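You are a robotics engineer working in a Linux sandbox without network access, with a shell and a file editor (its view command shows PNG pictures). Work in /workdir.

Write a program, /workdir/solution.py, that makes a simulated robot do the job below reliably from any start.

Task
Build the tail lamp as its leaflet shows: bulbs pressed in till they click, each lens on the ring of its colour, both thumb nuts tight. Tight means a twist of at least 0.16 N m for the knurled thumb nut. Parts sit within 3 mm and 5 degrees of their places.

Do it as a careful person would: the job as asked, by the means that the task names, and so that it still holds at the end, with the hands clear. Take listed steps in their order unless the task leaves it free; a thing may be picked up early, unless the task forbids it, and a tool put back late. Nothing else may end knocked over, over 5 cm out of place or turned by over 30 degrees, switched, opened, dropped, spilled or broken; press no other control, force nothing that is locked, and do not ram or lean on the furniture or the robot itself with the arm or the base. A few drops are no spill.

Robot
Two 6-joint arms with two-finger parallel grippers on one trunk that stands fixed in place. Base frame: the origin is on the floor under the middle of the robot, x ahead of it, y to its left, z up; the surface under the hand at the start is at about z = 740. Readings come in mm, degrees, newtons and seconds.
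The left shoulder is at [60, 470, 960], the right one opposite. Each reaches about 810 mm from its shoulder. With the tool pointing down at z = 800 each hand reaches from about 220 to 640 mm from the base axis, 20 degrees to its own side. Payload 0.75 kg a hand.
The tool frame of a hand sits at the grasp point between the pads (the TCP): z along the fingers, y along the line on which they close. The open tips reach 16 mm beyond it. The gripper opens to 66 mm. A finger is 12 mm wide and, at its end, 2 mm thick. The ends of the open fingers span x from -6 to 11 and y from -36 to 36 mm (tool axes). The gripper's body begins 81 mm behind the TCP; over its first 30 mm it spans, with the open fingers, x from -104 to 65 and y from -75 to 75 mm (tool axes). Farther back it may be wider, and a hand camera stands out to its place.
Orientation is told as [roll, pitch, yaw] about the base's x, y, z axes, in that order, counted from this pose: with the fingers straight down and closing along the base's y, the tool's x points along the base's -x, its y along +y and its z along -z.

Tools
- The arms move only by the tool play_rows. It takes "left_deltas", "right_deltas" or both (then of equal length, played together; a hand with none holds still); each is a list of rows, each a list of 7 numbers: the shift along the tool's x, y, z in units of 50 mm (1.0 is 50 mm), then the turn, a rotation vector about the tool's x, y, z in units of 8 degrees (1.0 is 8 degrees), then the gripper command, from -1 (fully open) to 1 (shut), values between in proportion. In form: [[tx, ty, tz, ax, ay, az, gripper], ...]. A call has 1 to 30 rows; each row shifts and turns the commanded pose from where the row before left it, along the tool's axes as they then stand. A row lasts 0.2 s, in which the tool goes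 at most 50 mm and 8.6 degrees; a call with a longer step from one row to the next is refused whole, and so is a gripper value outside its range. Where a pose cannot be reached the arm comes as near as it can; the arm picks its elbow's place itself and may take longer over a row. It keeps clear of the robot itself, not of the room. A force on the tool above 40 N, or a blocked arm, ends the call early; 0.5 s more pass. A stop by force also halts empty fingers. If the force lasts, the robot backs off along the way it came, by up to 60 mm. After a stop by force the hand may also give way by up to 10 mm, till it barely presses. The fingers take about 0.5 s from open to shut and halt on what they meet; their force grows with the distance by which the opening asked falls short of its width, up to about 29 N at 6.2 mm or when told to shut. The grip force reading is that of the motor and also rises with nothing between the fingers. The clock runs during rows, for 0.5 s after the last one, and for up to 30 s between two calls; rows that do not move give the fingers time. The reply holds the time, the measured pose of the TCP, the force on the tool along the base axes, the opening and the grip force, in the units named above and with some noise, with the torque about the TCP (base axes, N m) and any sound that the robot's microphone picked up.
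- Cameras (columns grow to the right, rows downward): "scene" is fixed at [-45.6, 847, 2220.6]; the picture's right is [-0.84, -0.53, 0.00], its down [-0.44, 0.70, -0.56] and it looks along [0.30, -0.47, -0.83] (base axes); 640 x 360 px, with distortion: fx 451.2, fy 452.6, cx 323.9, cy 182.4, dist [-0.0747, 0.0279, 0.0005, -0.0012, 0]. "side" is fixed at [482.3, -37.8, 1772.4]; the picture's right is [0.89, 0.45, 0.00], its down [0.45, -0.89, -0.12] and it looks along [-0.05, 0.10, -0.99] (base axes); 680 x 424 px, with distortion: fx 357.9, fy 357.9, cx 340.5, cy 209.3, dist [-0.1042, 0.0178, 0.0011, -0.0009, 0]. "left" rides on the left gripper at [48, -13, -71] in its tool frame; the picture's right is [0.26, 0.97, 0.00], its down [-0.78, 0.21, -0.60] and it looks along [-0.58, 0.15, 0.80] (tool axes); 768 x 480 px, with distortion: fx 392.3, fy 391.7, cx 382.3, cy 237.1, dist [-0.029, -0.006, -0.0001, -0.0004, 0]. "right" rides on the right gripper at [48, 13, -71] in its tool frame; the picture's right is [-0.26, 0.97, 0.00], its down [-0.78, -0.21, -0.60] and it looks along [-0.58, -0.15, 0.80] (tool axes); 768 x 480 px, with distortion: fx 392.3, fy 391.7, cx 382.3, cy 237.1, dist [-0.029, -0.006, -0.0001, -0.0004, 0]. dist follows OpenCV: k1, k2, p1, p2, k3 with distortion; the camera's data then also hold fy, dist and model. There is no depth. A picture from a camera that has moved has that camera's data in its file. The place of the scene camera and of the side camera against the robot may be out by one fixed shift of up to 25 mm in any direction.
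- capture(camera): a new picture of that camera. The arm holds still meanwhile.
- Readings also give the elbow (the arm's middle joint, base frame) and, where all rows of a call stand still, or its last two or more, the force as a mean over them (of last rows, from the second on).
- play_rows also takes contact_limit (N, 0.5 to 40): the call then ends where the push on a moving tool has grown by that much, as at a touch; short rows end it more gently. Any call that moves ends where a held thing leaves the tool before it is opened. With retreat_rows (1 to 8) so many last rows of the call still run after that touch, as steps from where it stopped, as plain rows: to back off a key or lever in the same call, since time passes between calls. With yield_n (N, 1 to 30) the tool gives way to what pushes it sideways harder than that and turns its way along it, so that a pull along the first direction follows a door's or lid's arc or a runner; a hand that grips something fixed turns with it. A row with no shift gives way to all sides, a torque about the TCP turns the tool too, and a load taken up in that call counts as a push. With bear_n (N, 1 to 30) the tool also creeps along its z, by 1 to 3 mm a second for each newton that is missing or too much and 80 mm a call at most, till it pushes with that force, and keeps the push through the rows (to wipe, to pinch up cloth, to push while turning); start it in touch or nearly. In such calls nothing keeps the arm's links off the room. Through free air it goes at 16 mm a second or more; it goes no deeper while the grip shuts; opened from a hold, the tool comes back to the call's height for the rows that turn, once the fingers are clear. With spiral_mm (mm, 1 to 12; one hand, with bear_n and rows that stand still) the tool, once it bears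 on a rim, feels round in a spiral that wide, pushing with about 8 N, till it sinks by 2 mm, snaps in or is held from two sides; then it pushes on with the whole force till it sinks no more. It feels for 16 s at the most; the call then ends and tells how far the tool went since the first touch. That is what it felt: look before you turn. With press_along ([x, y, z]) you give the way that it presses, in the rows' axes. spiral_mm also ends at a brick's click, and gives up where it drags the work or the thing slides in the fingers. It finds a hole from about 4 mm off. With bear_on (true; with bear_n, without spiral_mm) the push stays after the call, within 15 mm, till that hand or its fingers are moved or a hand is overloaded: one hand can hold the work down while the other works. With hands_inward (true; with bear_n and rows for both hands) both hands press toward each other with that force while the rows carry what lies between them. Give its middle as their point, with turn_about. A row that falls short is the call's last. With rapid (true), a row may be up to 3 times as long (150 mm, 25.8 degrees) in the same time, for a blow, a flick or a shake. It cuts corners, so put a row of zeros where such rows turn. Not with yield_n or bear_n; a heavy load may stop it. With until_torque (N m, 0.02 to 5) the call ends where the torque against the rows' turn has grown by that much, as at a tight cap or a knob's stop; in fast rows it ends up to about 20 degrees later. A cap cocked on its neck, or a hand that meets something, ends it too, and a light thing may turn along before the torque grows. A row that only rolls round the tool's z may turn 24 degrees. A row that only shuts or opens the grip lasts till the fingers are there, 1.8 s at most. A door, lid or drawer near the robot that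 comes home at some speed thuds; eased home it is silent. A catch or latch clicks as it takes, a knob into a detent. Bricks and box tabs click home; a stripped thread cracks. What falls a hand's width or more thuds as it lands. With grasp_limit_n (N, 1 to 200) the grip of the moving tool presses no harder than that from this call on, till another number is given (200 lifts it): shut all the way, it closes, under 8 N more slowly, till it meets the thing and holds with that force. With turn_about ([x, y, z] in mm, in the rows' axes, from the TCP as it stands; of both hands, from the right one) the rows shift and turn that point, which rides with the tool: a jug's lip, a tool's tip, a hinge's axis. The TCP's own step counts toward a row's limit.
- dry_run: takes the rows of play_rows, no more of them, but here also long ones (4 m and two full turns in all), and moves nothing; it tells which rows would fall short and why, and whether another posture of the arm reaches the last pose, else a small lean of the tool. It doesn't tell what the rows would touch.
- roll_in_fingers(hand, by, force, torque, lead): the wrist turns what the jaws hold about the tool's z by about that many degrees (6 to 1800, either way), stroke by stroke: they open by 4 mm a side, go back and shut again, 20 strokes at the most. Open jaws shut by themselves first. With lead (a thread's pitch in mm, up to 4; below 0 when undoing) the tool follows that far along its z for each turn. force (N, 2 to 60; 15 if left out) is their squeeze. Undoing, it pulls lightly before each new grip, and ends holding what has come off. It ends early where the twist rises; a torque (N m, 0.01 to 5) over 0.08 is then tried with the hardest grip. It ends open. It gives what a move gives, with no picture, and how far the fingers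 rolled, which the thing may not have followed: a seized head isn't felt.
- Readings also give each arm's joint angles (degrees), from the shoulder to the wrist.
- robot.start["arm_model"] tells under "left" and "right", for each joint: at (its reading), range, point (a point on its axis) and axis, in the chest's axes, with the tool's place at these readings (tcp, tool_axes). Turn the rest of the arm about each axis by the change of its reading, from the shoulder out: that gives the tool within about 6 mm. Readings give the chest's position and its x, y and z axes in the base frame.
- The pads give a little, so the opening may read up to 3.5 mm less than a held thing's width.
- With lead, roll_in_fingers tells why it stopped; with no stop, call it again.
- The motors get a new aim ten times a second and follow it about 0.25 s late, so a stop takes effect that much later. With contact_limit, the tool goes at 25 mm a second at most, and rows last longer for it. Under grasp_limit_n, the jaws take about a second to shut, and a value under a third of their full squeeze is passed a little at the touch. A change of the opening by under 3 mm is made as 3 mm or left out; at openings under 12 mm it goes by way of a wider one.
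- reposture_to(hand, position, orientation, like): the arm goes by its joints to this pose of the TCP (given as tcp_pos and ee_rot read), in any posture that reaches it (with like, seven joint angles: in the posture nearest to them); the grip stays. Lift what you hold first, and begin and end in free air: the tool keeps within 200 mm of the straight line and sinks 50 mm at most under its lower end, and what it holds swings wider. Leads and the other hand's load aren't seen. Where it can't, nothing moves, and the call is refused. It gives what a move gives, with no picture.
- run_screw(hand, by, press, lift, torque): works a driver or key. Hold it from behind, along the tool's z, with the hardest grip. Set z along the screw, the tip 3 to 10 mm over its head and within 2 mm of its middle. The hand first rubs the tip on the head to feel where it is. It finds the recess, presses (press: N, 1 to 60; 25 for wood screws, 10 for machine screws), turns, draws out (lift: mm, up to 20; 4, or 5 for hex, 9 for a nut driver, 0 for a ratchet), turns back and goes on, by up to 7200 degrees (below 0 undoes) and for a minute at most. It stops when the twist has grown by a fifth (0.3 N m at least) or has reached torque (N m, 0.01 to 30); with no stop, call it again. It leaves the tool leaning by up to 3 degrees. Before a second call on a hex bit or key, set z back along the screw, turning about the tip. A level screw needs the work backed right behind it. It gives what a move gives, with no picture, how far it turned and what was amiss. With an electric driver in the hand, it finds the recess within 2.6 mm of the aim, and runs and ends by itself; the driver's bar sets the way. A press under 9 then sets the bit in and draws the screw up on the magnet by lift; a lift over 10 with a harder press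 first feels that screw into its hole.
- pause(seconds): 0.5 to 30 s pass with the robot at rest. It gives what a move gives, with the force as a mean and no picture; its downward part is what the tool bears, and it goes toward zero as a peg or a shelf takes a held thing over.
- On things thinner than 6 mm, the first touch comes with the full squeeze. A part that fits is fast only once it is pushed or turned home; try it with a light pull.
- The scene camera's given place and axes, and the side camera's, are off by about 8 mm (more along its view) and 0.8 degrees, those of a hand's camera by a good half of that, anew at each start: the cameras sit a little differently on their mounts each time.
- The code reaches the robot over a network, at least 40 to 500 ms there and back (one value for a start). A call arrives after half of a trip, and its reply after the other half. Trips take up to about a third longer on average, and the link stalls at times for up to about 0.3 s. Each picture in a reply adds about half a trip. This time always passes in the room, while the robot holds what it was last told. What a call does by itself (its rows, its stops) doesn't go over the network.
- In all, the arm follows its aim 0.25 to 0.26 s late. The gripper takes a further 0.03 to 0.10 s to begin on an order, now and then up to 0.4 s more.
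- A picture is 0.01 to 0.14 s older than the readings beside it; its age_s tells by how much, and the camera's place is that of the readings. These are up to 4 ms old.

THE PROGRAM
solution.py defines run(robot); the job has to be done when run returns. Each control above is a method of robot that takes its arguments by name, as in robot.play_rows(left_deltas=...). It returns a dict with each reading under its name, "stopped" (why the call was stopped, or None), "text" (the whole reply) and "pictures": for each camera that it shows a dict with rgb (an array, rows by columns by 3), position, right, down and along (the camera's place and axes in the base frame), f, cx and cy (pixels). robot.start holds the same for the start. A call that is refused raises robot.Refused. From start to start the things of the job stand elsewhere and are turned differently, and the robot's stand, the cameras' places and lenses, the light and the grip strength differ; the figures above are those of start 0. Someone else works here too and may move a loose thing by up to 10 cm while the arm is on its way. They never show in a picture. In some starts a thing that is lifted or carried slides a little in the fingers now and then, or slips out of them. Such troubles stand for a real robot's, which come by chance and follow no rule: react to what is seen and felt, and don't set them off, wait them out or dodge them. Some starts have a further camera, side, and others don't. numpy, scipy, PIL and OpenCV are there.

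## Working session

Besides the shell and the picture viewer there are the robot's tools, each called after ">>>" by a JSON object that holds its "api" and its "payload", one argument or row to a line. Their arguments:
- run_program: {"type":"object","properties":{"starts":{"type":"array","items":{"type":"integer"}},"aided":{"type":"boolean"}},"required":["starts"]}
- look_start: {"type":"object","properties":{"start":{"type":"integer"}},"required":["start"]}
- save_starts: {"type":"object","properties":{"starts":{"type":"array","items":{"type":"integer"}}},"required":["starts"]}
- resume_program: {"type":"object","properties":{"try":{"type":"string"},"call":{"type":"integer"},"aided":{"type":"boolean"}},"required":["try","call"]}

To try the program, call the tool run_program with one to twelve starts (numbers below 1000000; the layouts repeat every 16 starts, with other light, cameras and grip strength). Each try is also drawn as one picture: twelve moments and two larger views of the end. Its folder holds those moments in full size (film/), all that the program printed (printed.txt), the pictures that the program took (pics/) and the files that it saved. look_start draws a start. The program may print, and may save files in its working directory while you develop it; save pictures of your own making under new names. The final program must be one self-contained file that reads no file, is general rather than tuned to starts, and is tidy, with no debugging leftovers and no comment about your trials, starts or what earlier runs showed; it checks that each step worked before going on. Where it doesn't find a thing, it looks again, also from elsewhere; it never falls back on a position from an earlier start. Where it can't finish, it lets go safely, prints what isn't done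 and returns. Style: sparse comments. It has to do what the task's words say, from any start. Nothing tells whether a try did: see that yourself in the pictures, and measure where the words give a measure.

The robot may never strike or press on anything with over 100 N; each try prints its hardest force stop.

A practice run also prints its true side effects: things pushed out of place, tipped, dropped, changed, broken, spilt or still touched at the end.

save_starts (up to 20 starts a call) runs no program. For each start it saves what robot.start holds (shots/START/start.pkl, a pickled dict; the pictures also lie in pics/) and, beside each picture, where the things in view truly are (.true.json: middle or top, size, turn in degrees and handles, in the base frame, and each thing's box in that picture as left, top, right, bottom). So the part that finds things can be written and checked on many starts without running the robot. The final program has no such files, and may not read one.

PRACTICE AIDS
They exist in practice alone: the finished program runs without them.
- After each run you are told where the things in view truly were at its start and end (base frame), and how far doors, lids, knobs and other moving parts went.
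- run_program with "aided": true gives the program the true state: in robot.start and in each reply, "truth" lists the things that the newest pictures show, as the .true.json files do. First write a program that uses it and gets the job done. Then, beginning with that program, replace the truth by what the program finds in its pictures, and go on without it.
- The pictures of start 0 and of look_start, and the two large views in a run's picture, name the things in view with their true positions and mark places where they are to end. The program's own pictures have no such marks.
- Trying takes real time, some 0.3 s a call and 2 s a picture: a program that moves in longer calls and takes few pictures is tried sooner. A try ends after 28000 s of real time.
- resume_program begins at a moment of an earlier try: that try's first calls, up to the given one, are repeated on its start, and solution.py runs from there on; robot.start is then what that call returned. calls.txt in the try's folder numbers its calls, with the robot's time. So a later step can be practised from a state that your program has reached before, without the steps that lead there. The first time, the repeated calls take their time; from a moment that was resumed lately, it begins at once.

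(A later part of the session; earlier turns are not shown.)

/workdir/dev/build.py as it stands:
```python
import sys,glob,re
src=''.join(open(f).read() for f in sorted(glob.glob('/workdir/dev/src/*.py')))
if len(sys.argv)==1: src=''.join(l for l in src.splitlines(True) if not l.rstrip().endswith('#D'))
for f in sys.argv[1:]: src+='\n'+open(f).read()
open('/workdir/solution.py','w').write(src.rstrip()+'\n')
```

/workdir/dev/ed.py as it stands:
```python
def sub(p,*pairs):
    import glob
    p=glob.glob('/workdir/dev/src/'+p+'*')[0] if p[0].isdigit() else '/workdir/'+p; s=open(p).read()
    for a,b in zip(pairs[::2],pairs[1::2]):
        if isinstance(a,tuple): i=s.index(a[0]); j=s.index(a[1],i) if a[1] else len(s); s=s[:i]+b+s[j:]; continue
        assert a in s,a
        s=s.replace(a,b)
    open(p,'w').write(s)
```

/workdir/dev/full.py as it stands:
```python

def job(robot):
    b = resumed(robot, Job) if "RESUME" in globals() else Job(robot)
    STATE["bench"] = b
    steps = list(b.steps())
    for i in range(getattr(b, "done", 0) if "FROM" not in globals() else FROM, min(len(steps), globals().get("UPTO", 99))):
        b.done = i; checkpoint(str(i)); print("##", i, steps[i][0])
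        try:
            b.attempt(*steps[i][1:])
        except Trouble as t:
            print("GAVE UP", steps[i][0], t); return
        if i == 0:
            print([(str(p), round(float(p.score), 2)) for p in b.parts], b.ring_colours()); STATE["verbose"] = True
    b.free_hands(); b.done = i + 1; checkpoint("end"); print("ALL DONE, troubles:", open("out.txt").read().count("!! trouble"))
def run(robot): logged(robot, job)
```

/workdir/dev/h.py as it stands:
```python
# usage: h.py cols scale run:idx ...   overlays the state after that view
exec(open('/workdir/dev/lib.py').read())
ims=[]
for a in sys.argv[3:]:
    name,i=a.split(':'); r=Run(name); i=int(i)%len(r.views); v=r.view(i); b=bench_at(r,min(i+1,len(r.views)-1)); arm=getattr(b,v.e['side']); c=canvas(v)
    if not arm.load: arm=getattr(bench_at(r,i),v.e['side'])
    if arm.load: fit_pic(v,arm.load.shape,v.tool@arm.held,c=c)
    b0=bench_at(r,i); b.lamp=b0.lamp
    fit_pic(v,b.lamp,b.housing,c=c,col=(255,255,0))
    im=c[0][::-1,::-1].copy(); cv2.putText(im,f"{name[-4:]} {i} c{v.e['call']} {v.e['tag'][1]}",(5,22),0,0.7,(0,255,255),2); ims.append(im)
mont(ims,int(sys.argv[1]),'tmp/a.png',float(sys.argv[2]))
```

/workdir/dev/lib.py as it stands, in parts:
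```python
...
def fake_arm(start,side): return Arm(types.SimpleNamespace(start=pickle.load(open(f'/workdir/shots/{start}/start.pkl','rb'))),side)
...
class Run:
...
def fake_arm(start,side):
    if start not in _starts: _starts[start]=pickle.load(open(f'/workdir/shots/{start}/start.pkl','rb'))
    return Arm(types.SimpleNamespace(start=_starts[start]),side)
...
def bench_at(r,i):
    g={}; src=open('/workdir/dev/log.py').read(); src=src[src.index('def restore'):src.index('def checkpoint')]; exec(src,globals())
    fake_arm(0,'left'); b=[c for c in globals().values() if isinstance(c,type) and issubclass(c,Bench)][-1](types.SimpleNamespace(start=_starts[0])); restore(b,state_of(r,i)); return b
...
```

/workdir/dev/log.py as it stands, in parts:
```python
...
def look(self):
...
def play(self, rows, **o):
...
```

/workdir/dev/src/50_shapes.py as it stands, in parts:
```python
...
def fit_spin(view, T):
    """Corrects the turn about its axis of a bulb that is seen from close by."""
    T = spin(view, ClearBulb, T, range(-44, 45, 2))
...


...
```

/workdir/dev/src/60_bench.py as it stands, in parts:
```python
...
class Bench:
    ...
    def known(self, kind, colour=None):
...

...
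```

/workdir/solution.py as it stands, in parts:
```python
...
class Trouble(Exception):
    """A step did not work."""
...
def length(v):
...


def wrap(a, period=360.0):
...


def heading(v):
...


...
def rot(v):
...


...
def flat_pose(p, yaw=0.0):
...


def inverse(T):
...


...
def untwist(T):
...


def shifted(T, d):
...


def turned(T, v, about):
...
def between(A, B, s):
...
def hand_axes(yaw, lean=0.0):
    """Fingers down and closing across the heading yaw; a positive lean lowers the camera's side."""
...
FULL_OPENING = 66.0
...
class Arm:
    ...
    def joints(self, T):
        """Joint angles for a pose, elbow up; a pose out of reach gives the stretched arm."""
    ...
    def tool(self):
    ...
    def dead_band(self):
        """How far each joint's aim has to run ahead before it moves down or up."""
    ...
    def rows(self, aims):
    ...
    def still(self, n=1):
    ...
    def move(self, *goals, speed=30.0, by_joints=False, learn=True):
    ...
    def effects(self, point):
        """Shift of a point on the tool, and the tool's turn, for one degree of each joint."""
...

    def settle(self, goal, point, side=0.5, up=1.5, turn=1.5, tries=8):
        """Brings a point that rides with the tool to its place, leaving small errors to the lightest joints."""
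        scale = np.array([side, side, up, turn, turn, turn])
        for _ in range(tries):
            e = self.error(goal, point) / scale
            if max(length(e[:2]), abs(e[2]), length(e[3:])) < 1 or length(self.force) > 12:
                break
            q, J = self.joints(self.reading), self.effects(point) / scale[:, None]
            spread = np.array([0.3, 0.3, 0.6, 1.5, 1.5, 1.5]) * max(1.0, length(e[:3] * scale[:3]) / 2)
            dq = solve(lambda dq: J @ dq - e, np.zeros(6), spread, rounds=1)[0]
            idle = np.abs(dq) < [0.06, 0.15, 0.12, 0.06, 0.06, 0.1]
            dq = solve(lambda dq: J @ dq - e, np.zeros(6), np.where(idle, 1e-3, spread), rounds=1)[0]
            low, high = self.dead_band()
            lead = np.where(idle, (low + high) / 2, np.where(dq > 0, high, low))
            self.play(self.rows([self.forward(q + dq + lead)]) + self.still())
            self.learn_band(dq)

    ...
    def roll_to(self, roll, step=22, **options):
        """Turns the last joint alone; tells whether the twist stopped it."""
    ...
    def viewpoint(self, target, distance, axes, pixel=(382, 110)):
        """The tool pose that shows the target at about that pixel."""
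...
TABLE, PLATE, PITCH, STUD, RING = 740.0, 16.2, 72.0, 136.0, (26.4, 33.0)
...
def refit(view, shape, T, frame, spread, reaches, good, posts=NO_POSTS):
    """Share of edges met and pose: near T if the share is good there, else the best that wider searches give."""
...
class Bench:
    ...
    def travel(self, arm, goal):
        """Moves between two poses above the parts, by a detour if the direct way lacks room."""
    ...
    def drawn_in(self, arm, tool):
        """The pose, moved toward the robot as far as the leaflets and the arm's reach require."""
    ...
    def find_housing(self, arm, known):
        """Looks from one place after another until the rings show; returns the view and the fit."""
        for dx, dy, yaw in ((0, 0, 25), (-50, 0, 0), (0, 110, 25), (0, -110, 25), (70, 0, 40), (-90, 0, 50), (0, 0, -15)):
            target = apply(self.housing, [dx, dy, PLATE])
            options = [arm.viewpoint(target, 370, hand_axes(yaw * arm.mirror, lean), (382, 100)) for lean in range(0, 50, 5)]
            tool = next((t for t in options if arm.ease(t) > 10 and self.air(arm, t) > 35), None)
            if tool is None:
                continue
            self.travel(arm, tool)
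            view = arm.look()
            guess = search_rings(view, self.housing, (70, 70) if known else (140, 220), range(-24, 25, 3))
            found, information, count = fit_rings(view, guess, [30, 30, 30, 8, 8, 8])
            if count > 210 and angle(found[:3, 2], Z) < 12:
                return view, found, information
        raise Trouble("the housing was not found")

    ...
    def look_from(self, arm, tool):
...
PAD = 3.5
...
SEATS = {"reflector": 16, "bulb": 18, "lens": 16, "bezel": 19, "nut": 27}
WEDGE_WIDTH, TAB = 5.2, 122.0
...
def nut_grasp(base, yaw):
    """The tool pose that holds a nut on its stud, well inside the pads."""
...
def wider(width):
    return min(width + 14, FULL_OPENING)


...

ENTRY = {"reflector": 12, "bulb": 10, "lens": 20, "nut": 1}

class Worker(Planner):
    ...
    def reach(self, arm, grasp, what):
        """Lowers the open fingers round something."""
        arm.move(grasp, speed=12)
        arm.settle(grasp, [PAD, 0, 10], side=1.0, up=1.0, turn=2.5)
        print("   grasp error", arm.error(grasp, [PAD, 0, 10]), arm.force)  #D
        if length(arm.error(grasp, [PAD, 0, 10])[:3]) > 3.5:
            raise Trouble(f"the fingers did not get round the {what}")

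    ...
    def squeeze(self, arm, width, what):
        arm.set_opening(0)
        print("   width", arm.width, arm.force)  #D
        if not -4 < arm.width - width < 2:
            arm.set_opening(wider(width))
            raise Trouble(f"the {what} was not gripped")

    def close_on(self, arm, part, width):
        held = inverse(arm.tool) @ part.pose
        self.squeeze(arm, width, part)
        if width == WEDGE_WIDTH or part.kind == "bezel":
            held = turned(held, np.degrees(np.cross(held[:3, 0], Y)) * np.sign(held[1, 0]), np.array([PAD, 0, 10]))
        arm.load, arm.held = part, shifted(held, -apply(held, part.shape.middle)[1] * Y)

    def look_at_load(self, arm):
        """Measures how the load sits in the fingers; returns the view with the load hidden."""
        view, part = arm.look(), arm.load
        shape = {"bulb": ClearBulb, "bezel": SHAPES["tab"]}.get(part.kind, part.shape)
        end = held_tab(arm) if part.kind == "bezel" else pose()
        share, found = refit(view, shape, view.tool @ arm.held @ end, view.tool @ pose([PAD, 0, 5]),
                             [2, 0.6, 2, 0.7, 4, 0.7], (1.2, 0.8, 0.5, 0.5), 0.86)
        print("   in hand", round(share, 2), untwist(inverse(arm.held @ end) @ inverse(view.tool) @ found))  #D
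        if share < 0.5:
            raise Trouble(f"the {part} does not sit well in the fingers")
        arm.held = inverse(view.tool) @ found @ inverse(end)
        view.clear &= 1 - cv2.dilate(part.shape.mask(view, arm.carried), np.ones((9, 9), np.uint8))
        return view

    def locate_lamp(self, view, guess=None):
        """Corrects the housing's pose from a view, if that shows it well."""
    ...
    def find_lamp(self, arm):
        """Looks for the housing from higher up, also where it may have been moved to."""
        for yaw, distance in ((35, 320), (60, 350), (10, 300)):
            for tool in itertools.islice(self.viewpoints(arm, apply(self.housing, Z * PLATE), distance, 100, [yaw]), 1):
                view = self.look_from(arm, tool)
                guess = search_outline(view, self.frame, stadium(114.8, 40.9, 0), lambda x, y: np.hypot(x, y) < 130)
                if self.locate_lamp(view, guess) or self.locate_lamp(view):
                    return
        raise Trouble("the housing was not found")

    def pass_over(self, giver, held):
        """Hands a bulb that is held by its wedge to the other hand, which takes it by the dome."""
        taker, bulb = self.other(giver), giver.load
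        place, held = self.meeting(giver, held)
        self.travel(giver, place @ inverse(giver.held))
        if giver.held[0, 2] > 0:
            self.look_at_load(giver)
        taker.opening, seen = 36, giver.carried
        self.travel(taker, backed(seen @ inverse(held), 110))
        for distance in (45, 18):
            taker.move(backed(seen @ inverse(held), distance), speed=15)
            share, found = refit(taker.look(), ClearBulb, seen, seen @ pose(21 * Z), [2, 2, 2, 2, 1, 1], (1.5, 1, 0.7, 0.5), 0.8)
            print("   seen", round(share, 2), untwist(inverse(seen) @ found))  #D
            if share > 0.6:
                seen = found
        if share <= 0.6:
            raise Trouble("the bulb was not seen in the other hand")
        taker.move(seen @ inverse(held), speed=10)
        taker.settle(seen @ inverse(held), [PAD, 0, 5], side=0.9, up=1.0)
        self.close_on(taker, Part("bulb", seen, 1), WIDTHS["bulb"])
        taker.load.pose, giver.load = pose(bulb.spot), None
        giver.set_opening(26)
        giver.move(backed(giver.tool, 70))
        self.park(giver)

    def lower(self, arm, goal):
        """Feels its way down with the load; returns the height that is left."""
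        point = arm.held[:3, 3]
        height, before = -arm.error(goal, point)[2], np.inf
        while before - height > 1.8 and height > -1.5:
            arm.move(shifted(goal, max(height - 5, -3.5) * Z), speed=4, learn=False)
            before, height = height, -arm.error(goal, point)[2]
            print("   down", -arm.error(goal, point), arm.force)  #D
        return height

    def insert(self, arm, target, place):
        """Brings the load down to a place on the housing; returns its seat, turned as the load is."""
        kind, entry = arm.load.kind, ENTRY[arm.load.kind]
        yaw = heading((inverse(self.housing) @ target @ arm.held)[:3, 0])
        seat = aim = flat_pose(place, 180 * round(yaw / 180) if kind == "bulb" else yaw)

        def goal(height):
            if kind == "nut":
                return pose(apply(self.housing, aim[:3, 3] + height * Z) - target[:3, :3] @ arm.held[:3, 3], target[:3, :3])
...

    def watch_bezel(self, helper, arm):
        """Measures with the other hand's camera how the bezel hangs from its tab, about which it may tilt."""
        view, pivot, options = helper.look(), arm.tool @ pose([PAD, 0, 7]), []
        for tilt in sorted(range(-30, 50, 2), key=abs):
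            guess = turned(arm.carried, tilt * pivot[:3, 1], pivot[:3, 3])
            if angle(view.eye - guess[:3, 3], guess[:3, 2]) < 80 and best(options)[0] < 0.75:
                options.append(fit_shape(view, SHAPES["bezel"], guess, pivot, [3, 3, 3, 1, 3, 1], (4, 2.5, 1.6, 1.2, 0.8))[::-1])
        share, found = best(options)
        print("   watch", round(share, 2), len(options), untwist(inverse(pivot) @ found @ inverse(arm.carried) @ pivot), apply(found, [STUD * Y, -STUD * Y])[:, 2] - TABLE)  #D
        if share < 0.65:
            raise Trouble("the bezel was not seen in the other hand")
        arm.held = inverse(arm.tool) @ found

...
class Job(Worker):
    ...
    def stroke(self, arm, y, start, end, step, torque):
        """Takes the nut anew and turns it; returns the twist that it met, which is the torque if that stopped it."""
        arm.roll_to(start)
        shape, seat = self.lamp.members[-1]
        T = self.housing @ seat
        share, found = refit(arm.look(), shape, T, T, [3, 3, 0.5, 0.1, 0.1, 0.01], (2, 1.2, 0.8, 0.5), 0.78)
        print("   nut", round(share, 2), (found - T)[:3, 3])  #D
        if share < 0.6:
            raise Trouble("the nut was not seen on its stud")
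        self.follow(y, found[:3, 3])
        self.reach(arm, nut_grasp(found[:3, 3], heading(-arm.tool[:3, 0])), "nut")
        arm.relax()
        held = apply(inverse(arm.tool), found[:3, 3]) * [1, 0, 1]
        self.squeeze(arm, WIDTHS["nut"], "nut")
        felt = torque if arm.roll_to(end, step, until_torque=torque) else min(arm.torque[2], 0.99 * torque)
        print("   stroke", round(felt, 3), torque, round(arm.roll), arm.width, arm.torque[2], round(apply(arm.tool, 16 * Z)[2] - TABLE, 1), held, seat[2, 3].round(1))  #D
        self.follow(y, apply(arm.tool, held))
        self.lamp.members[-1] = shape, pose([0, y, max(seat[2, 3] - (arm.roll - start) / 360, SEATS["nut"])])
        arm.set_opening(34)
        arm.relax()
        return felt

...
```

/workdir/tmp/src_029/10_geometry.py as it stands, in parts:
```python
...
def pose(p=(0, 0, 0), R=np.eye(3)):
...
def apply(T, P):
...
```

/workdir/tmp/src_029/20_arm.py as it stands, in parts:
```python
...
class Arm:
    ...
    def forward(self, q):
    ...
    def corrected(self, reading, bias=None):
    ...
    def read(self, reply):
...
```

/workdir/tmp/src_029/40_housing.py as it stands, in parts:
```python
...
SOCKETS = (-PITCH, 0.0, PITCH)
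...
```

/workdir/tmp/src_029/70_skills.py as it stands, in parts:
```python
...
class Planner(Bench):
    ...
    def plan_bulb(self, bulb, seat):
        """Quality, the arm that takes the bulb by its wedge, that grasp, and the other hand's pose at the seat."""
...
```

```bash
cd /workdir && cat > dev/tr.sh <<'E'
#!/bin/bash
for r in /workdir/runs/$1_*; do echo -n "$(basename $r | sed 's/.*start//'): "; awk '/^## /{s=$2} /   entry/{c[s]++} /!! trouble|thud|stopped|Error|GAVE|crack/{x=$0; sub(/^ *(!! trouble: )?/,"",x); printf "[%s] %s; ", s, substr(x,1,70)} /ALL DONE/{d=1} END{for(i=1;i<=14;i++) if(c[i]>1) printf " e%d×%d", i, c[i]; print (d?" DONE":" FAILED")}' $r/out.txt; done
E
chmod +x dev/tr.sh; dev/tr.sh 029; grep -n -B12 -A6 "blocked" runs/029_start53/out.txt | sed -E 's/ +/ /g; s/refit \[[^]]*\] //g' | cut -c1-170 | head -50; grep -B10 -A3 "round the nut" runs/029_start62/out.txt | sed -E 's/ +/ /g; s/refit \[[^]]*\] //g' | cut -c1-150
```

```text
48:  e1×2 e8×2 e9×2 DONE
49: [6] the fingers did not get round the bulb; [6] the fingers did not get round the bulb;  e6×6 DONE
50: [6] the bulb did not go in; [6] the bulb is not where it was; [6] the bulb is not where it was; [6] the bulb is not where it was; [6] the bulb is not where it was; [6] GAVE UP right bulb the bulb is not where it was;  e5×4 e6×7 FAILED
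52: [13] the nut is not where it was;  e5×4 e9×2 DONE
53: [14] [675] play_rows stopped: stopped in row 15 (right hand): the arm was b; [14] the right arm was stopped: stopped in row 15 (right hand): the arm was;  e6×2 DONE
56: [10] [428] play_rows stopped: stopped in row 6 (right hand): the held thing; [10] the right arm was stopped: stopped in row 6 (right hand): the held thi;  e1×4 DONE
57:  DONE
59: [4] the bulb is not where it was; [6] no bulb was found; [6] the bulb was not gripped; [6] the bulb was not gripped; [6] the bulb was not gripped; [6] the bulb is not where it was; [6] GAVE UP right bulb the bulb is not where it was;  e2×2 e5×2 FAILED
60: [4] the bulb is not where it was; [6] the bulb did not go in; [6] the bulb is not where it was; [6] the bulb is not where it was; [6] the bulb is not where it was; [6] the bulb is not where it was; [6] GAVE UP right bulb the bulb is not where it was;  e6×7 FAILED
61: [1] the reflector is not where it was;  e5×2 e6×3 e9×4 DONE
62: [2] the reflector is not where it was; [14] the fingers did not get round the nut;  e2×2 e3×2 DONE
63:  e2×5 DONE
447- width 22.0 [-0.43 -0.67 -0.08]
448- stroke 0.03 0.12 163 22.0 0.03 30.7 [ 2.89 -0. 17.11] 30.7
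449- view 137 c658 r stroke tighten_nut
450- nut 0.94 [ 0.46 0.74 -0.17]
451- grasp error [-0.59 -0.18 -0.2 0.03 -0.38 0.31] [0.4 0.6 2. ]
452- width 21.8 [1.8 1.84 3.16]
453- stroke 0.01 0.12 163 21.8 0.01 31.9 [ 1.98 -0. 19.2 ] 29.8
454- view 138 c667 r stroke tighten_nut
455- nut 0.87 [-0.12 0.15 -0.1 ]
456- grasp error [ 0.11 -0.91 -0.41 -0.17 0.09 0.04] [-1.6 -2. 0.1]
457- width 21.5 [1.74 2.44 0.01]
458- stroke 0.05 0.12 163 21.5 0.05 28.7 [ 1.73 0. 16.89] 28.9
459: [675] play_rows stopped: stopped in row 15 (right hand): the arm was blocked (hand on something outside); the commanded pose is now the measured one
460:!! trouble: the right arm was stopped: stopped in row 15 (right hand): the arm was blocked (hand on something outside); the commanded pose is now the measured one
461- view 139 c685 l find_lamp attempt
462- lamp 0.88 [-49.72 -91.4 -0.09 -0. -0. 22.45]
463- view 140 c689 l straddle tighten_nut
464- lamp 0.91 [-0.43 -0.54 0.11 0.04 -0.04 -0.13]
465- grasp error [ 0.39 0.53 -0.98 -1.07 -0.52 -0.05] [-1.7 2.2 -0.3]
466- view 141 c699 r stroke tighten_nut
 width 22.0 [ 2.33 3.14 -0.05]
 stroke 0.25 0.3 24 22.0 0.25 30.6 [ 2.53 0. 19.41] 27.0
 view 154 c800 r stroke tighten_nut
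 nut 0.95 [0.12 0.27 0.21]
 grasp error [ 0.85 0.61 2.57 -0.49 -0.72 -0.16] [-1.9 -2.4 -0.7]
 width 22.0 [1.66 2.43 2.78]
 stroke 0.23 0.3 24 21.6 0.23 28.2 [ 2.49 -0. 16.02] 27.0
 view 155 c816 r stroke tighten_nut
 nut 0.96 [0.38 0.11 0.23]
 grasp error [-2.98 -2.6 -5.78 -0.95 0.37 -0.08] [ 4.5 6.5 -1.3]
!! trouble: the fingers did not get round the nut
 view 156 c835 l find_lamp attempt
 lamp 0.9 [ 1.95 0.24 0.02 -0.03 -0. -0.68]
 view 157 c839 l straddle tighten_nut
```

```bash
cd /workdir && sed -n '428,446p;466,520p' runs/029_start53/out.txt | grep -v "view\|width\|grasp" | sed -E 's/ +/ /g; s/refit \[[^]]*\] //g' | cut -c1-150; python dev/h.py 3 0.5 029_start53:135 029_start53:136 029_start53:138 029_start53:139 029_start53:140 029_start53:141; cat runs/029_start53/printed.txt | tail -5; ls runs/029_start53
```

```text
 caught 0.29790709711852925
## 14 tightening the right nut
 lamp 0.91 [-3.49 -0.05 0.13 0.02 0.01 1.9 ]
 nut 0.94 [-0.89 0.16 -0.06]
 stroke -0.02 0.12 163 21.8 -0.02 34.3 [ 0.78 0. 18.41] 32.5
 nut 0.94 [ 0. -0.02 -0.1 ]
 stroke 0.02 0.12 163 22.0 0.02 31.3 [ 1.9 -0. 16.18] 31.6
 nut 0.93 [-0.03 0.08 -0.09]
 nut 0.9 [ 0.74 0.21 -0.15]
 stroke 0.12 0.12 132 22.0 -0.11 30.3 [ 2.51 -0. 18.66] 28.0
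 nut 0.99 [ 0.42 -0.34 0.35]
 stroke 0.16 0.3 24 21.5 0.16 31.4 [ 3.38 -0. 19.89] 27.2
 nut 0.99 [-0.44 -0.08 0.39]
 stroke 0.24 0.3 24 22.0 0.24 30.6 [ 3.42 0. 19.26] 27.1
 nut 0.99 [-0.04 -0.02 0.32]
 stroke 0.297 0.3 24 21.5 0.33 29.9 [ 3.43 -0. 18.55] 27.0
 nut 0.97 [-1.06 -0.63 0.32]
 stroke 0.22 0.3 24 21.5 0.22 29.8 [ 2.08 -0. 18.4 ] 27.0
 lamp 0.82 [-1.12 -0.42 0.79 -0.02 0. -0.17]
 seated 0.93 [-0.07 -0.07 1.37 0. -0. 0. ]
## 15 putting the lamp back
 shift [-72.14 -67.64 0. 0. 0. 15. ] [-68.27 -71.07 0. 0. 0. 13.96]
 lamp 0.9 [ 1.63 0.08 -0.01 0.05 -0.04 -1.16]
 lamp 0.86 [ 0.27 0.27 -0.46 -0.04 -0.01 0.42]
 lamp 0.88 [-1.32 -1.24 -0.08 0.03 -0.01 0.98]
ALL DONE, troubles: 1
== checkpoint end call 789 view 150 clock 1284.8
ALL DONE, troubles: 1
calls 789 pictures 150 clock 1284.8 real 2444 cpu 41
calls.txt
film
film.png
log.pkl
out.txt
pics
printed.txt
solution.py
```

View /workdir/tmp/a.png

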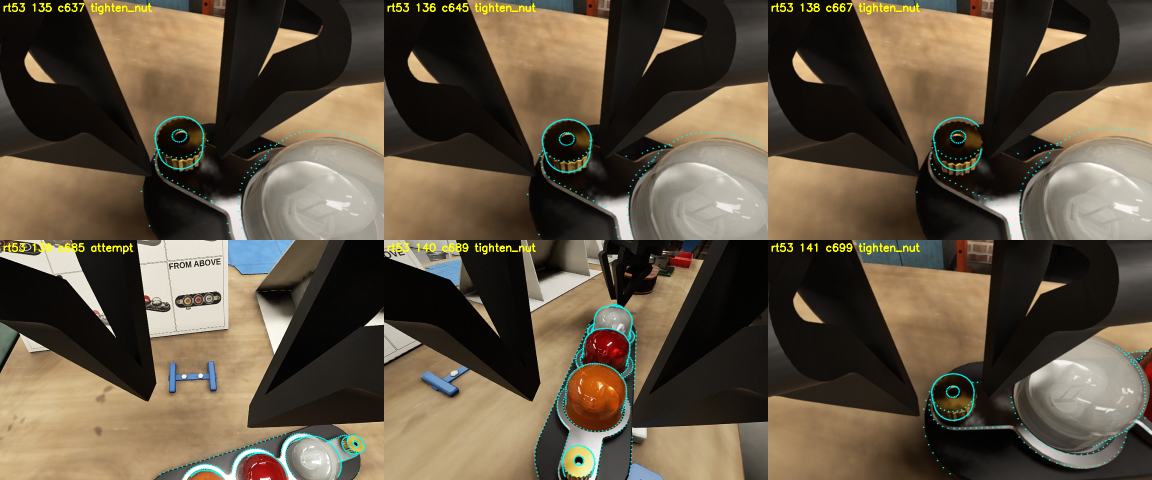

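```bash
cd /workdir && cat > tmp/j.py <<'E'
import sys; exec(open('/workdir/dev/lib.py').read())
r=Run(sys.argv[1]); a,b=int(sys.argv[2]),int(sys.argv[3])
arms={s:fake_arm(0,s) for s in ('left','right')}
for s in arms: arms[s].bias=r.bias[s]
np.set_printoptions(precision=1)
for c,side,f,g,n,aim,q,F,Tq,w,q0,trim,load in r.joints:
    if a<=c<=b:
        A=arms[side]; T=A.corrected(A.forward(q)); print(c,side[0],f,g,n,'tip',apply(T,16*Z),'aim-q',(aim-q).round(2).tolist(),'F',F,'w',w)
E
python tmp/j.py 029_start53 666 685; sed -n '674,678p' runs/029_start53/calls.txt | cut -c1-400; python tmp/j.py 029_start62 810 826
```

```text
666 r roll_to stroke 16 tip [406.9 -24.6 769.5] aim-q [0.06, -1.77, 0.14, 0.16, -0.03, -0.63] F [ 1.4  0.9 -1. ] w 33.8
668 r move reach 2 tip [404.5 -22.5 770.3] aim-q [0.17, -2.52, 0.55, 0.09, -0.16, -0.08] F [ 5.3  7.4 -1.6] w 33.8
669 r settle reach 2 tip [405.7 -21.3 772.2] aim-q [0.04, -1.67, 0.11, -0.29, -0.24, -0.26] F [-1.6 -2.   0.1] w 33.8
670 r relax stroke 1 tip [405.8 -20.9 769.7] aim-q [0.02, -1.74, 0.1, 0.05, 0.47, -0.3] F [ 3.6  4.5 -1. ] w 33.8
671 r set_opening squeeze 3 tip [406.  -21.2 769.6] aim-q [0.05, -1.71, 0.03, 0.05, 0.51, -0.26] F [1.7 2.4 0. ] w 21.5
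672 r roll_to stroke 18 tip [404.8 -22.9 768.7] aim-q [-0.0, -1.78, -0.01, 0.21, 0.1, 0.0] F [ 1.8  3.1 -3.2] w 21.5
673 r set_opening stroke 3 tip [404.8 -22.9 768.7] aim-q [0.0, -1.69, -0.19, 0.19, 0.27, -0.39] F [ 1.   0.9 -1.5] w 33.5
674 r relax stroke 1 tip [404.5 -23.4 766.5] aim-q [0.08, -1.55, -0.21, -0.05, 0.5, -0.21] F [ 4.2  5.9 -1.9] w 33.5
676 l free_hands attempt 1 tip [419.1 235.  762.8] aim-q [-0.41, -0.13, -0.76, -0.08, 0.76, -1.87] F [ 0.2 -0.1  0.1] w 33.2
677 l set_opening let_go 3 tip [419.1 235.7 762.6] aim-q [-0.37, -0.14, -0.76, 0.07, 0.74, -1.85] F [ 0.1  0.1 -0.1] w 44.2
678 l move let_go 6 tip [419.6 251.5 825. ] aim-q [-0.39, -1.09, -1.09, -0.09, 0.78, -1.95] F [ 0.2 -0.2 -3. ] w 44.2
679 l move travel 16 tip [283.2 386.3 997.9] aim-q [-1.62, -0.06, -0.42, -0.38, -0.24, -2.97] F [ 2.6 -1.   0.9] w 44.2
680 r free_hands attempt 1 tip [435.5 -41.  771.6] aim-q [1.17, -1.71, 0.57, -0.05, -0.18, -1.9] F [ 2.2  2.5 -0.1] w 33.5
681 r set_opening let_go 3 tip [435.4 -40.8 771.5] aim-q [1.15, -1.75, 0.62, -0.05, -0.19, -1.92] F [2.7 2.6 0.2] w 44.5
682 r move let_go 5 tip [439.6 -48.7 819.9] aim-q [1.01, -2.85, -0.18, -0.01, -0.11, -1.95] F [ 0.5 -0.9 -1.5] w 44.5
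683 r move travel 26 tip [ 274.6 -387.4  995.4] aim-q [-1.8, 0.79, -1.8, 0.08, 0.07, -4.67] F [4.1 1.4 0.6] w 44.5
684 l move travel 9 tip [381.9 102.8 977.9] aim-q [0.29, -0.91, 0.28, -0.18, 0.02, -1.29] F [-4.9  3.6 -1.7] w 44.2
674 1090.6 s play_rows
675 1094.3 s play_rows
676 1095.3 s play_rows
677 1096.7 s play_rows
678 1098.7 s play_rows
810 r relax stroke 1 tip [423.2 -28.9 767.2] aim-q [0.06, -1.61, -0.02, -0.27, 0.15, 0.6] F [3.7 5.2 1.2] w 33.8
811 r set_opening squeeze 3 tip [423.  -28.9 767.8] aim-q [0.04, -1.43, -0.27, -0.27, 0.31, 0.58] F [1.7 2.4 2.8] w 22.0
812 r roll_to stroke 10 tip [420.  -29.5 768.2] aim-q [-0.14, -1.59, 0.14, -0.32, -0.75, 2.53] F [-6.  -7.6 -0.9] w 21.6
813 r set_opening stroke 3 tip [421.8 -30.2 768.6] aim-q [0.03, -1.6, 0.24, -0.26, -0.72, 1.37] F [-3.5 -4.5  0.4] w 33.5
814 r relax stroke 1 tip [421.7 -30.4 768.6] aim-q [0.07, -1.54, -0.08, -0.3, -0.15, 0.64] F [-1.1 -2.5  0. ] w 33.5
815 r roll_to stroke 3 tip [422.  -29.6 772. ] aim-q [0.04, -1.54, 0.6, -0.28, -0.88, 0.65] F [-0.9 -1.4  0.8] w 33.5
817 r move reach 2 tip [421.4 -28.8 768.2] aim-q [0.27, -3.05, 1.03, -0.42, -0.6, 1.04] F [ 4.9  6.1 -2.6] w 33.5
818 r settle reach 2 tip [420.6 -30.1 769.4] aim-q [0.1, -1.74, -0.54, 0.28, 0.22, 0.73] F [-2.9 -3.5  0. ] w 33.5
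819 r settle reach 2 tip [419.  -29.4 768.5] aim-q [0.13, -1.81, 0.01, -0.06, -0.13, 0.79] F [-1.5 -3.3  0. ] w 33.5
820 r settle reach 2 tip [420.  -28.2 771.2] aim-q [0.13, -1.63, -0.41, -0.15, -0.25, 0.75] F [-2.6 -3.4 -0.8] w 33.5
821 r settle reach 2 tip [419.1 -29.3 771.2] aim-q [0.11, -1.68, -0.06, -0.14, -0.36, 0.73] F [-1.4 -2.   0.4] w 33.5
822 r settle reach 2 tip [419.5 -29.1 771.9] aim-q [0.14, -1.8, 0.33, -0.15, -0.86, 0.66] F [-3.2 -4.1 -0.2] w 33.5
823 r settle reach 2 tip [420.4 -27.7 771.8] aim-q [0.1, -1.78, 0.95, -0.14, -0.77, 0.79] F [2.  2.6 0.2] w 33.5
824 r settle reach 2 tip [418.1 -30.6 767.1] aim-q [0.1, -1.76, 0.11, -0.12, -0.0, 0.67] F [3.4 5.5 0.3] w 33.5
825 r settle reach 2 tip [422.7 -26.  776.1] aim-q [0.15, -1.95, -0.97, -0.12, 0.28, 0.73] F [ 4.5  6.5 -1.3] w 33.5
826 l free_hands attempt 1 tip [461.9 217.2 764.2] aim-q [0.14, -0.67, -0.5, -0.58, 0.64, -0.86] F [ 1.6 -0.7 -0.1] w 33.1
```

```bash
cd /workdir && cat runs/029_*/out.txt | awk '/^   stroke/ && $3==0.3 {h=int($7+0.5); n[h]++; s[h]+=$2; if(!(h in m)||$2<m[h])m[h]=$2} /^   stroke/ && $3==0.12 {d=int($7-$NF+100.5)-100; k[d]++} END{for(h=25;h<38;h++) if(n[h]) print "heave tips",h,n[h],s[h]/n[h],m[h]; for(d=-3;d<9;d++) if(k[d]) print "spin tips-base",d,k[d]}'; cat > tmp/q.py <<'E'
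exec(open('/workdir/dev/lib.py').read())
for d in sorted(glob.glob('/workdir/runs/029_*')):
    r=Run(d); out=[]
    for name,S in r.checks:
        if name in '456':
            r.views.append(dict(state=S)); b=bench_at(r,-1); y=SOCKETS[::-1][int(name)-4]; row=[]
            for lo in (0,26):
                wider=lambda w:float(np.clip(w+14,lo,66))
                row.append(round(max([b.plan_bulb(p,b.housing@pose([0,y,18]))[0] for p in b.known('bulb')],default=-99),1))
            out.append(tuple(map(float,row)))
    print(r.start,out)
E
python tmp/q.py
```

```text
heave tips 28 2 0.235 0.23
heave tips 29 12 0.238333 0.11
heave tips 30 45 0.213667 0.07
heave tips 31 26 0.216423 0.05
heave tips 32 4 0.18 0.1
heave tips 33 1 0.3 0.3
spin tips-base 0 3
spin tips-base 1 3
spin tips-base 2 40
spin tips-base 3 61
spin tips-base 4 19
48 [(-28.8, -28.8), (-28.9, -28.9), (4.2, 2.8)]
49 [(5.0, 5.0), (5.1, 5.1), (-29.2, -29.2)]
50 [(4.2, 4.2), (5.5, 5.5), (3.1, 3.1)]
52 [(4.9, 4.9), (5.5, 5.5), (4.9, 4.9)]
53 [(4.7, 4.7), (4.6, 4.6), (3.3, 3.3)]
56 [(5.5, 5.5), (4.8, 4.8), (-28.8, -28.8)]
57 [(4.2, 4.2), (2.9, 2.9), (-4.2, -4.2)]
59 [(5.0, 5.0), (4.0, 4.0), (-99.0, -99.0)]
60 [(5.5, 5.5), (4.8, 4.8), (-99.0, -99.0)]
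61 [(4.3, 4.3), (1.9, 1.9), (5.3, 5.3)]
62 [(4.7, 4.7), (-0.3, -0.3), (5.0, 5.0)]
63 [(4.5, 4.5), (3.2, 3.2), (2.2, 2.2)]
```

```bash
cd /workdir && cat > tmp/e.py <<'E'
exec(open('/workdir/dev/ed.py').read())
sub('20',
('    def settle(','            idle = np'),
'''    def slant(self, point):
        """The line along which the shoulder alone moves a point on the tool, per millimetre of height."""
        line = self.effects(point)[:3, 1]
        return line / line[2]

    def dip(self, goal, point):
        """Lowers a point to the goal's height by the shoulder alone, so that no other joint's friction can lead it astray."""
        aim = self.joints(self.aim)
        aim[1] = max(aim[1], self.joints(self.reading)[1] + self.dead_band()[1, 1])
        aim[1] += self.error(goal, point)[2] / self.effects(point)[2, 1]
        self.play(self.rows([between(self.aim, self.forward(aim), share) for share in (0.6, 0.8, 1)]) + self.still())

    def settle(self, goal, point, side=0.5, up=1.5, turn=1.5, tries=8, line=Z):
        """Brings a point that rides with the tool to its place on a line, leaving small errors to the lightest joints."""
        weights = np.diag(1 / np.array([side, side, up, turn, turn, turn]))
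        weights[:2, 2] = -line[:2] / side
        for _ in range(tries):
            error = self.error(goal, point)
            e = weights @ error
            if max(length(e[:2]), abs(e[2]), length(e[3:])) < 1 or length(self.force) > 12:
                break
            q, J = self.joints(self.reading), weights @ self.effects(point)
            spread = np.array([0.3, 0.3, 0.6, 1.5, 1.5, 1.5]) * max(1.0, length(error[:3]) / 2)
''')
sub('70','    return min(width + 14, FULL_OPENING)\n','    return min(max(width + 14, 26), FULL_OPENING)\n')
sub('75',
'''        arm.settle(grasp, [PAD, 0, 10], side=1.0, up=1.0, turn=2.5)
''','''        for error in (1.0, 2.4):
            arm.settle(grasp, [PAD, 0, 10], side=error, up=error, turn=2.5, tries=6)
''',
'''        if not -4 < arm.width - width < 2:
''','''        if not width - 4 < arm.width < max(width + 2, 17):
''',
('        if width == WEDGE_WIDTH or part.kind == "bezel":','        arm.load, arm.held = part'),
'''        axis = int(width == WEDGE_WIDTH and arm.width > 10)
        if width == WEDGE_WIDTH:
            held = held @ pose(R=rot(Z * wrap(heading(held[1]) - 90 * axis, 180)))
        if width == WEDGE_WIDTH or part.kind == "bezel":
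            held = turned(held, np.degrees(np.cross(held[:3, axis], Y)) * np.sign(held[1, axis]), np.array([PAD, 0, 10]))
''',
'''        print("   in hand"''','''        if part.kind == "bulb" and abs(arm.held[2, 2]) > 0.72:
            found = fit_spin(view, found)
        print("   in hand"''',
'''                view = self.look_from(arm, tool)
                guess = search_outline''','''                self.travel(arm, tool)
                view = self.look_at_load(arm) if arm.load else arm.look()
                guess = search_outline''',
('            share, found = refit(taker.look(), ClearBulb','        taker.move(seen @ inverse(held), speed=10)'),
'''            view = taker.look()
            share, found = refit(view, ClearBulb, seen, seen @ pose(21 * Z), [2, 2, 2, 2, 1, 1], (1.5, 1, 0.7, 0.5), 0.73)
            if distance < 20 or giver.width > 8:
                found = fit_spin(view, found)
            print("   seen", round(share, 2), untwist(inverse(seen) @ found))  #D
            if share > 0.5:
                seen = found
        if share <= 0.5:
            raise Trouble("the bulb was not seen in the other hand")
''',
'''        taker.load.pose, giver.load = pose(bulb.spot), None
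''','''        taker.load.pose, giver.load = pose(bulb.spot, hand_axes(0, -20) @ held[:3, :3]), None
''',
('        height, before = -arm.error(goal, point)[2], np.inf','            print("   down"'),
'''        height, stalls = -arm.error(goal, point)[2], 0
        while height > -1.5 and stalls < (2 if height > 3 and arm.force[2] < 7 else 1):
            arm.move(shifted(goal, max(height - 5 - 3 * stalls, -3.5) * Z), speed=4, learn=False)
            before, height = height, -arm.error(goal, point)[2]
            stalls = (stalls + 1) * (before - height < 1.8)
''',
('    def insert(self','    def watch_bezel'),
'''    def enter(self, arm, rim):
        """Takes the load past the rim of its seat, which it meets at that tool pose; tells whether it went in."""
        point = arm.held[:3, 3]
        line = arm.slant(point)
        for height in (6, 3):
            arm.move(shifted(rim, height * line), speed=4)
        arm.settle(shifted(rim, 3 * line), point, side=0.6, line=line)
        print("   entry", arm.error(rim, point)[:3] - arm.error(rim, point)[2] * (line - Z), arm.force)  #D
        for _ in range(3):
            arm.dip(shifted(rim, -2.5 * Z), point)
            print("   dip", -(arm.error(rim, point)[:3] - arm.error(rim, point)[2] * (line - Z)), arm.force)  #D
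            if arm.error(rim, point)[2] > 1.5 or arm.force[2] > 5:
                break

    def approach(self, arm, place, axes):
        """Carries the load to where the camera shows the housing."""
        for again in (False, True):
            if again:
                self.find_lamp(arm)
            self.travel(arm, self.drawn_in(arm, arm.viewpoint(apply(self.housing, place), 230, axes, (382, 60))))
            if self.locate_lamp(self.look_at_load(arm)):
                return
        raise Trouble("the housing was not seen")

    def insert(self, arm, target, place):
        """Brings the load down to a place on the housing; returns its seat, turned as the load is."""
        kind, entry = arm.load.kind, ENTRY[arm.load.kind]
        yaw = heading((inverse(self.housing) @ target @ arm.held)[:3, 0])
        seat = aim = flat_pose(place, 180 * round(yaw / 180) if kind == "bulb" else yaw)

        def goal(height):
            if kind == "nut":
                return pose(apply(self.housing, aim[:3, 3] + height * Z) - target[:3, :3] @ arm.held[:3, 3], target[:3, :3])
            return shifted(self.housing @ aim, height * Z) @ inverse(arm.held)
        self.approach(arm, place, target[:3, :3])
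        arm.move(goal(70 - 15 * (kind == "nut")))
        if kind == "nut":
            self.locate_lamp(self.look_at_load(arm))
        for attempt in range(13):
            arm.move(goal(entry + 11), speed=15)
            self.locate_lamp(self.look_at_load(arm))
            if kind == "nut":
                for height in (entry + 6, entry + 3):
                    arm.move(goal(height), speed=4)
                arm.settle(goal(entry + 3), arm.held[:3, 3], side=0.6)
                print("   entry", arm.error(goal(entry + 3), arm.held[:3, 3]), arm.force)  #D
                arm.move(goal(-2), speed=3, learn=False)
                return seat
            if attempt > 2:
                aim = shifted(seat, 1.2 * rot(144 * attempt * Z)[0])
            self.enter(arm, goal(entry))
            if self.lower(arm, goal(0)) < (6.5 if kind == "bulb" else 5):
                return seat
        raise Trouble(f"the {arm.load} did not go in")

''',
' at that tool pose; tells whether it went in."""',' at that tool pose."""',
'"bulb": 10, "lens": 20','"bulb": 9.5, "lens": 20')
sub('80',
'''        arm.roll_to(start)
        shape, seat''','''        lack = TABLE + SEATS["nut"] + 6 - apply(arm.tool, 16 * Z)[2]
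        if lack > 2.5 and abs(start - arm.roll) > 40:
            arm.move(shifted(arm.tool, lack * Z), speed=4)
        arm.roll_to(start, until_torque=0.25)
        shape, seat''',
'''        self.reach(arm, nut_grasp(found[:3, 3], heading(-arm.tool[:3, 0])), "nut")
''','''        clear = max(TABLE + SEATS["nut"] + 3 - found[2, 3], 0) * (end - start > 40)
        self.reach(arm, nut_grasp(found[:3, 3] + clear * Z, heading(-arm.tool[:3, 0])), "nut")
''')
E
python tmp/e.py && python dev/build.py dev/log.py dev/full.py && python -m pyflakes solution.py 2>/dev/null | head; python -c "import ast;ast.parse(open('/workdir/solution.py').read())"
```

```text
(no output)
```

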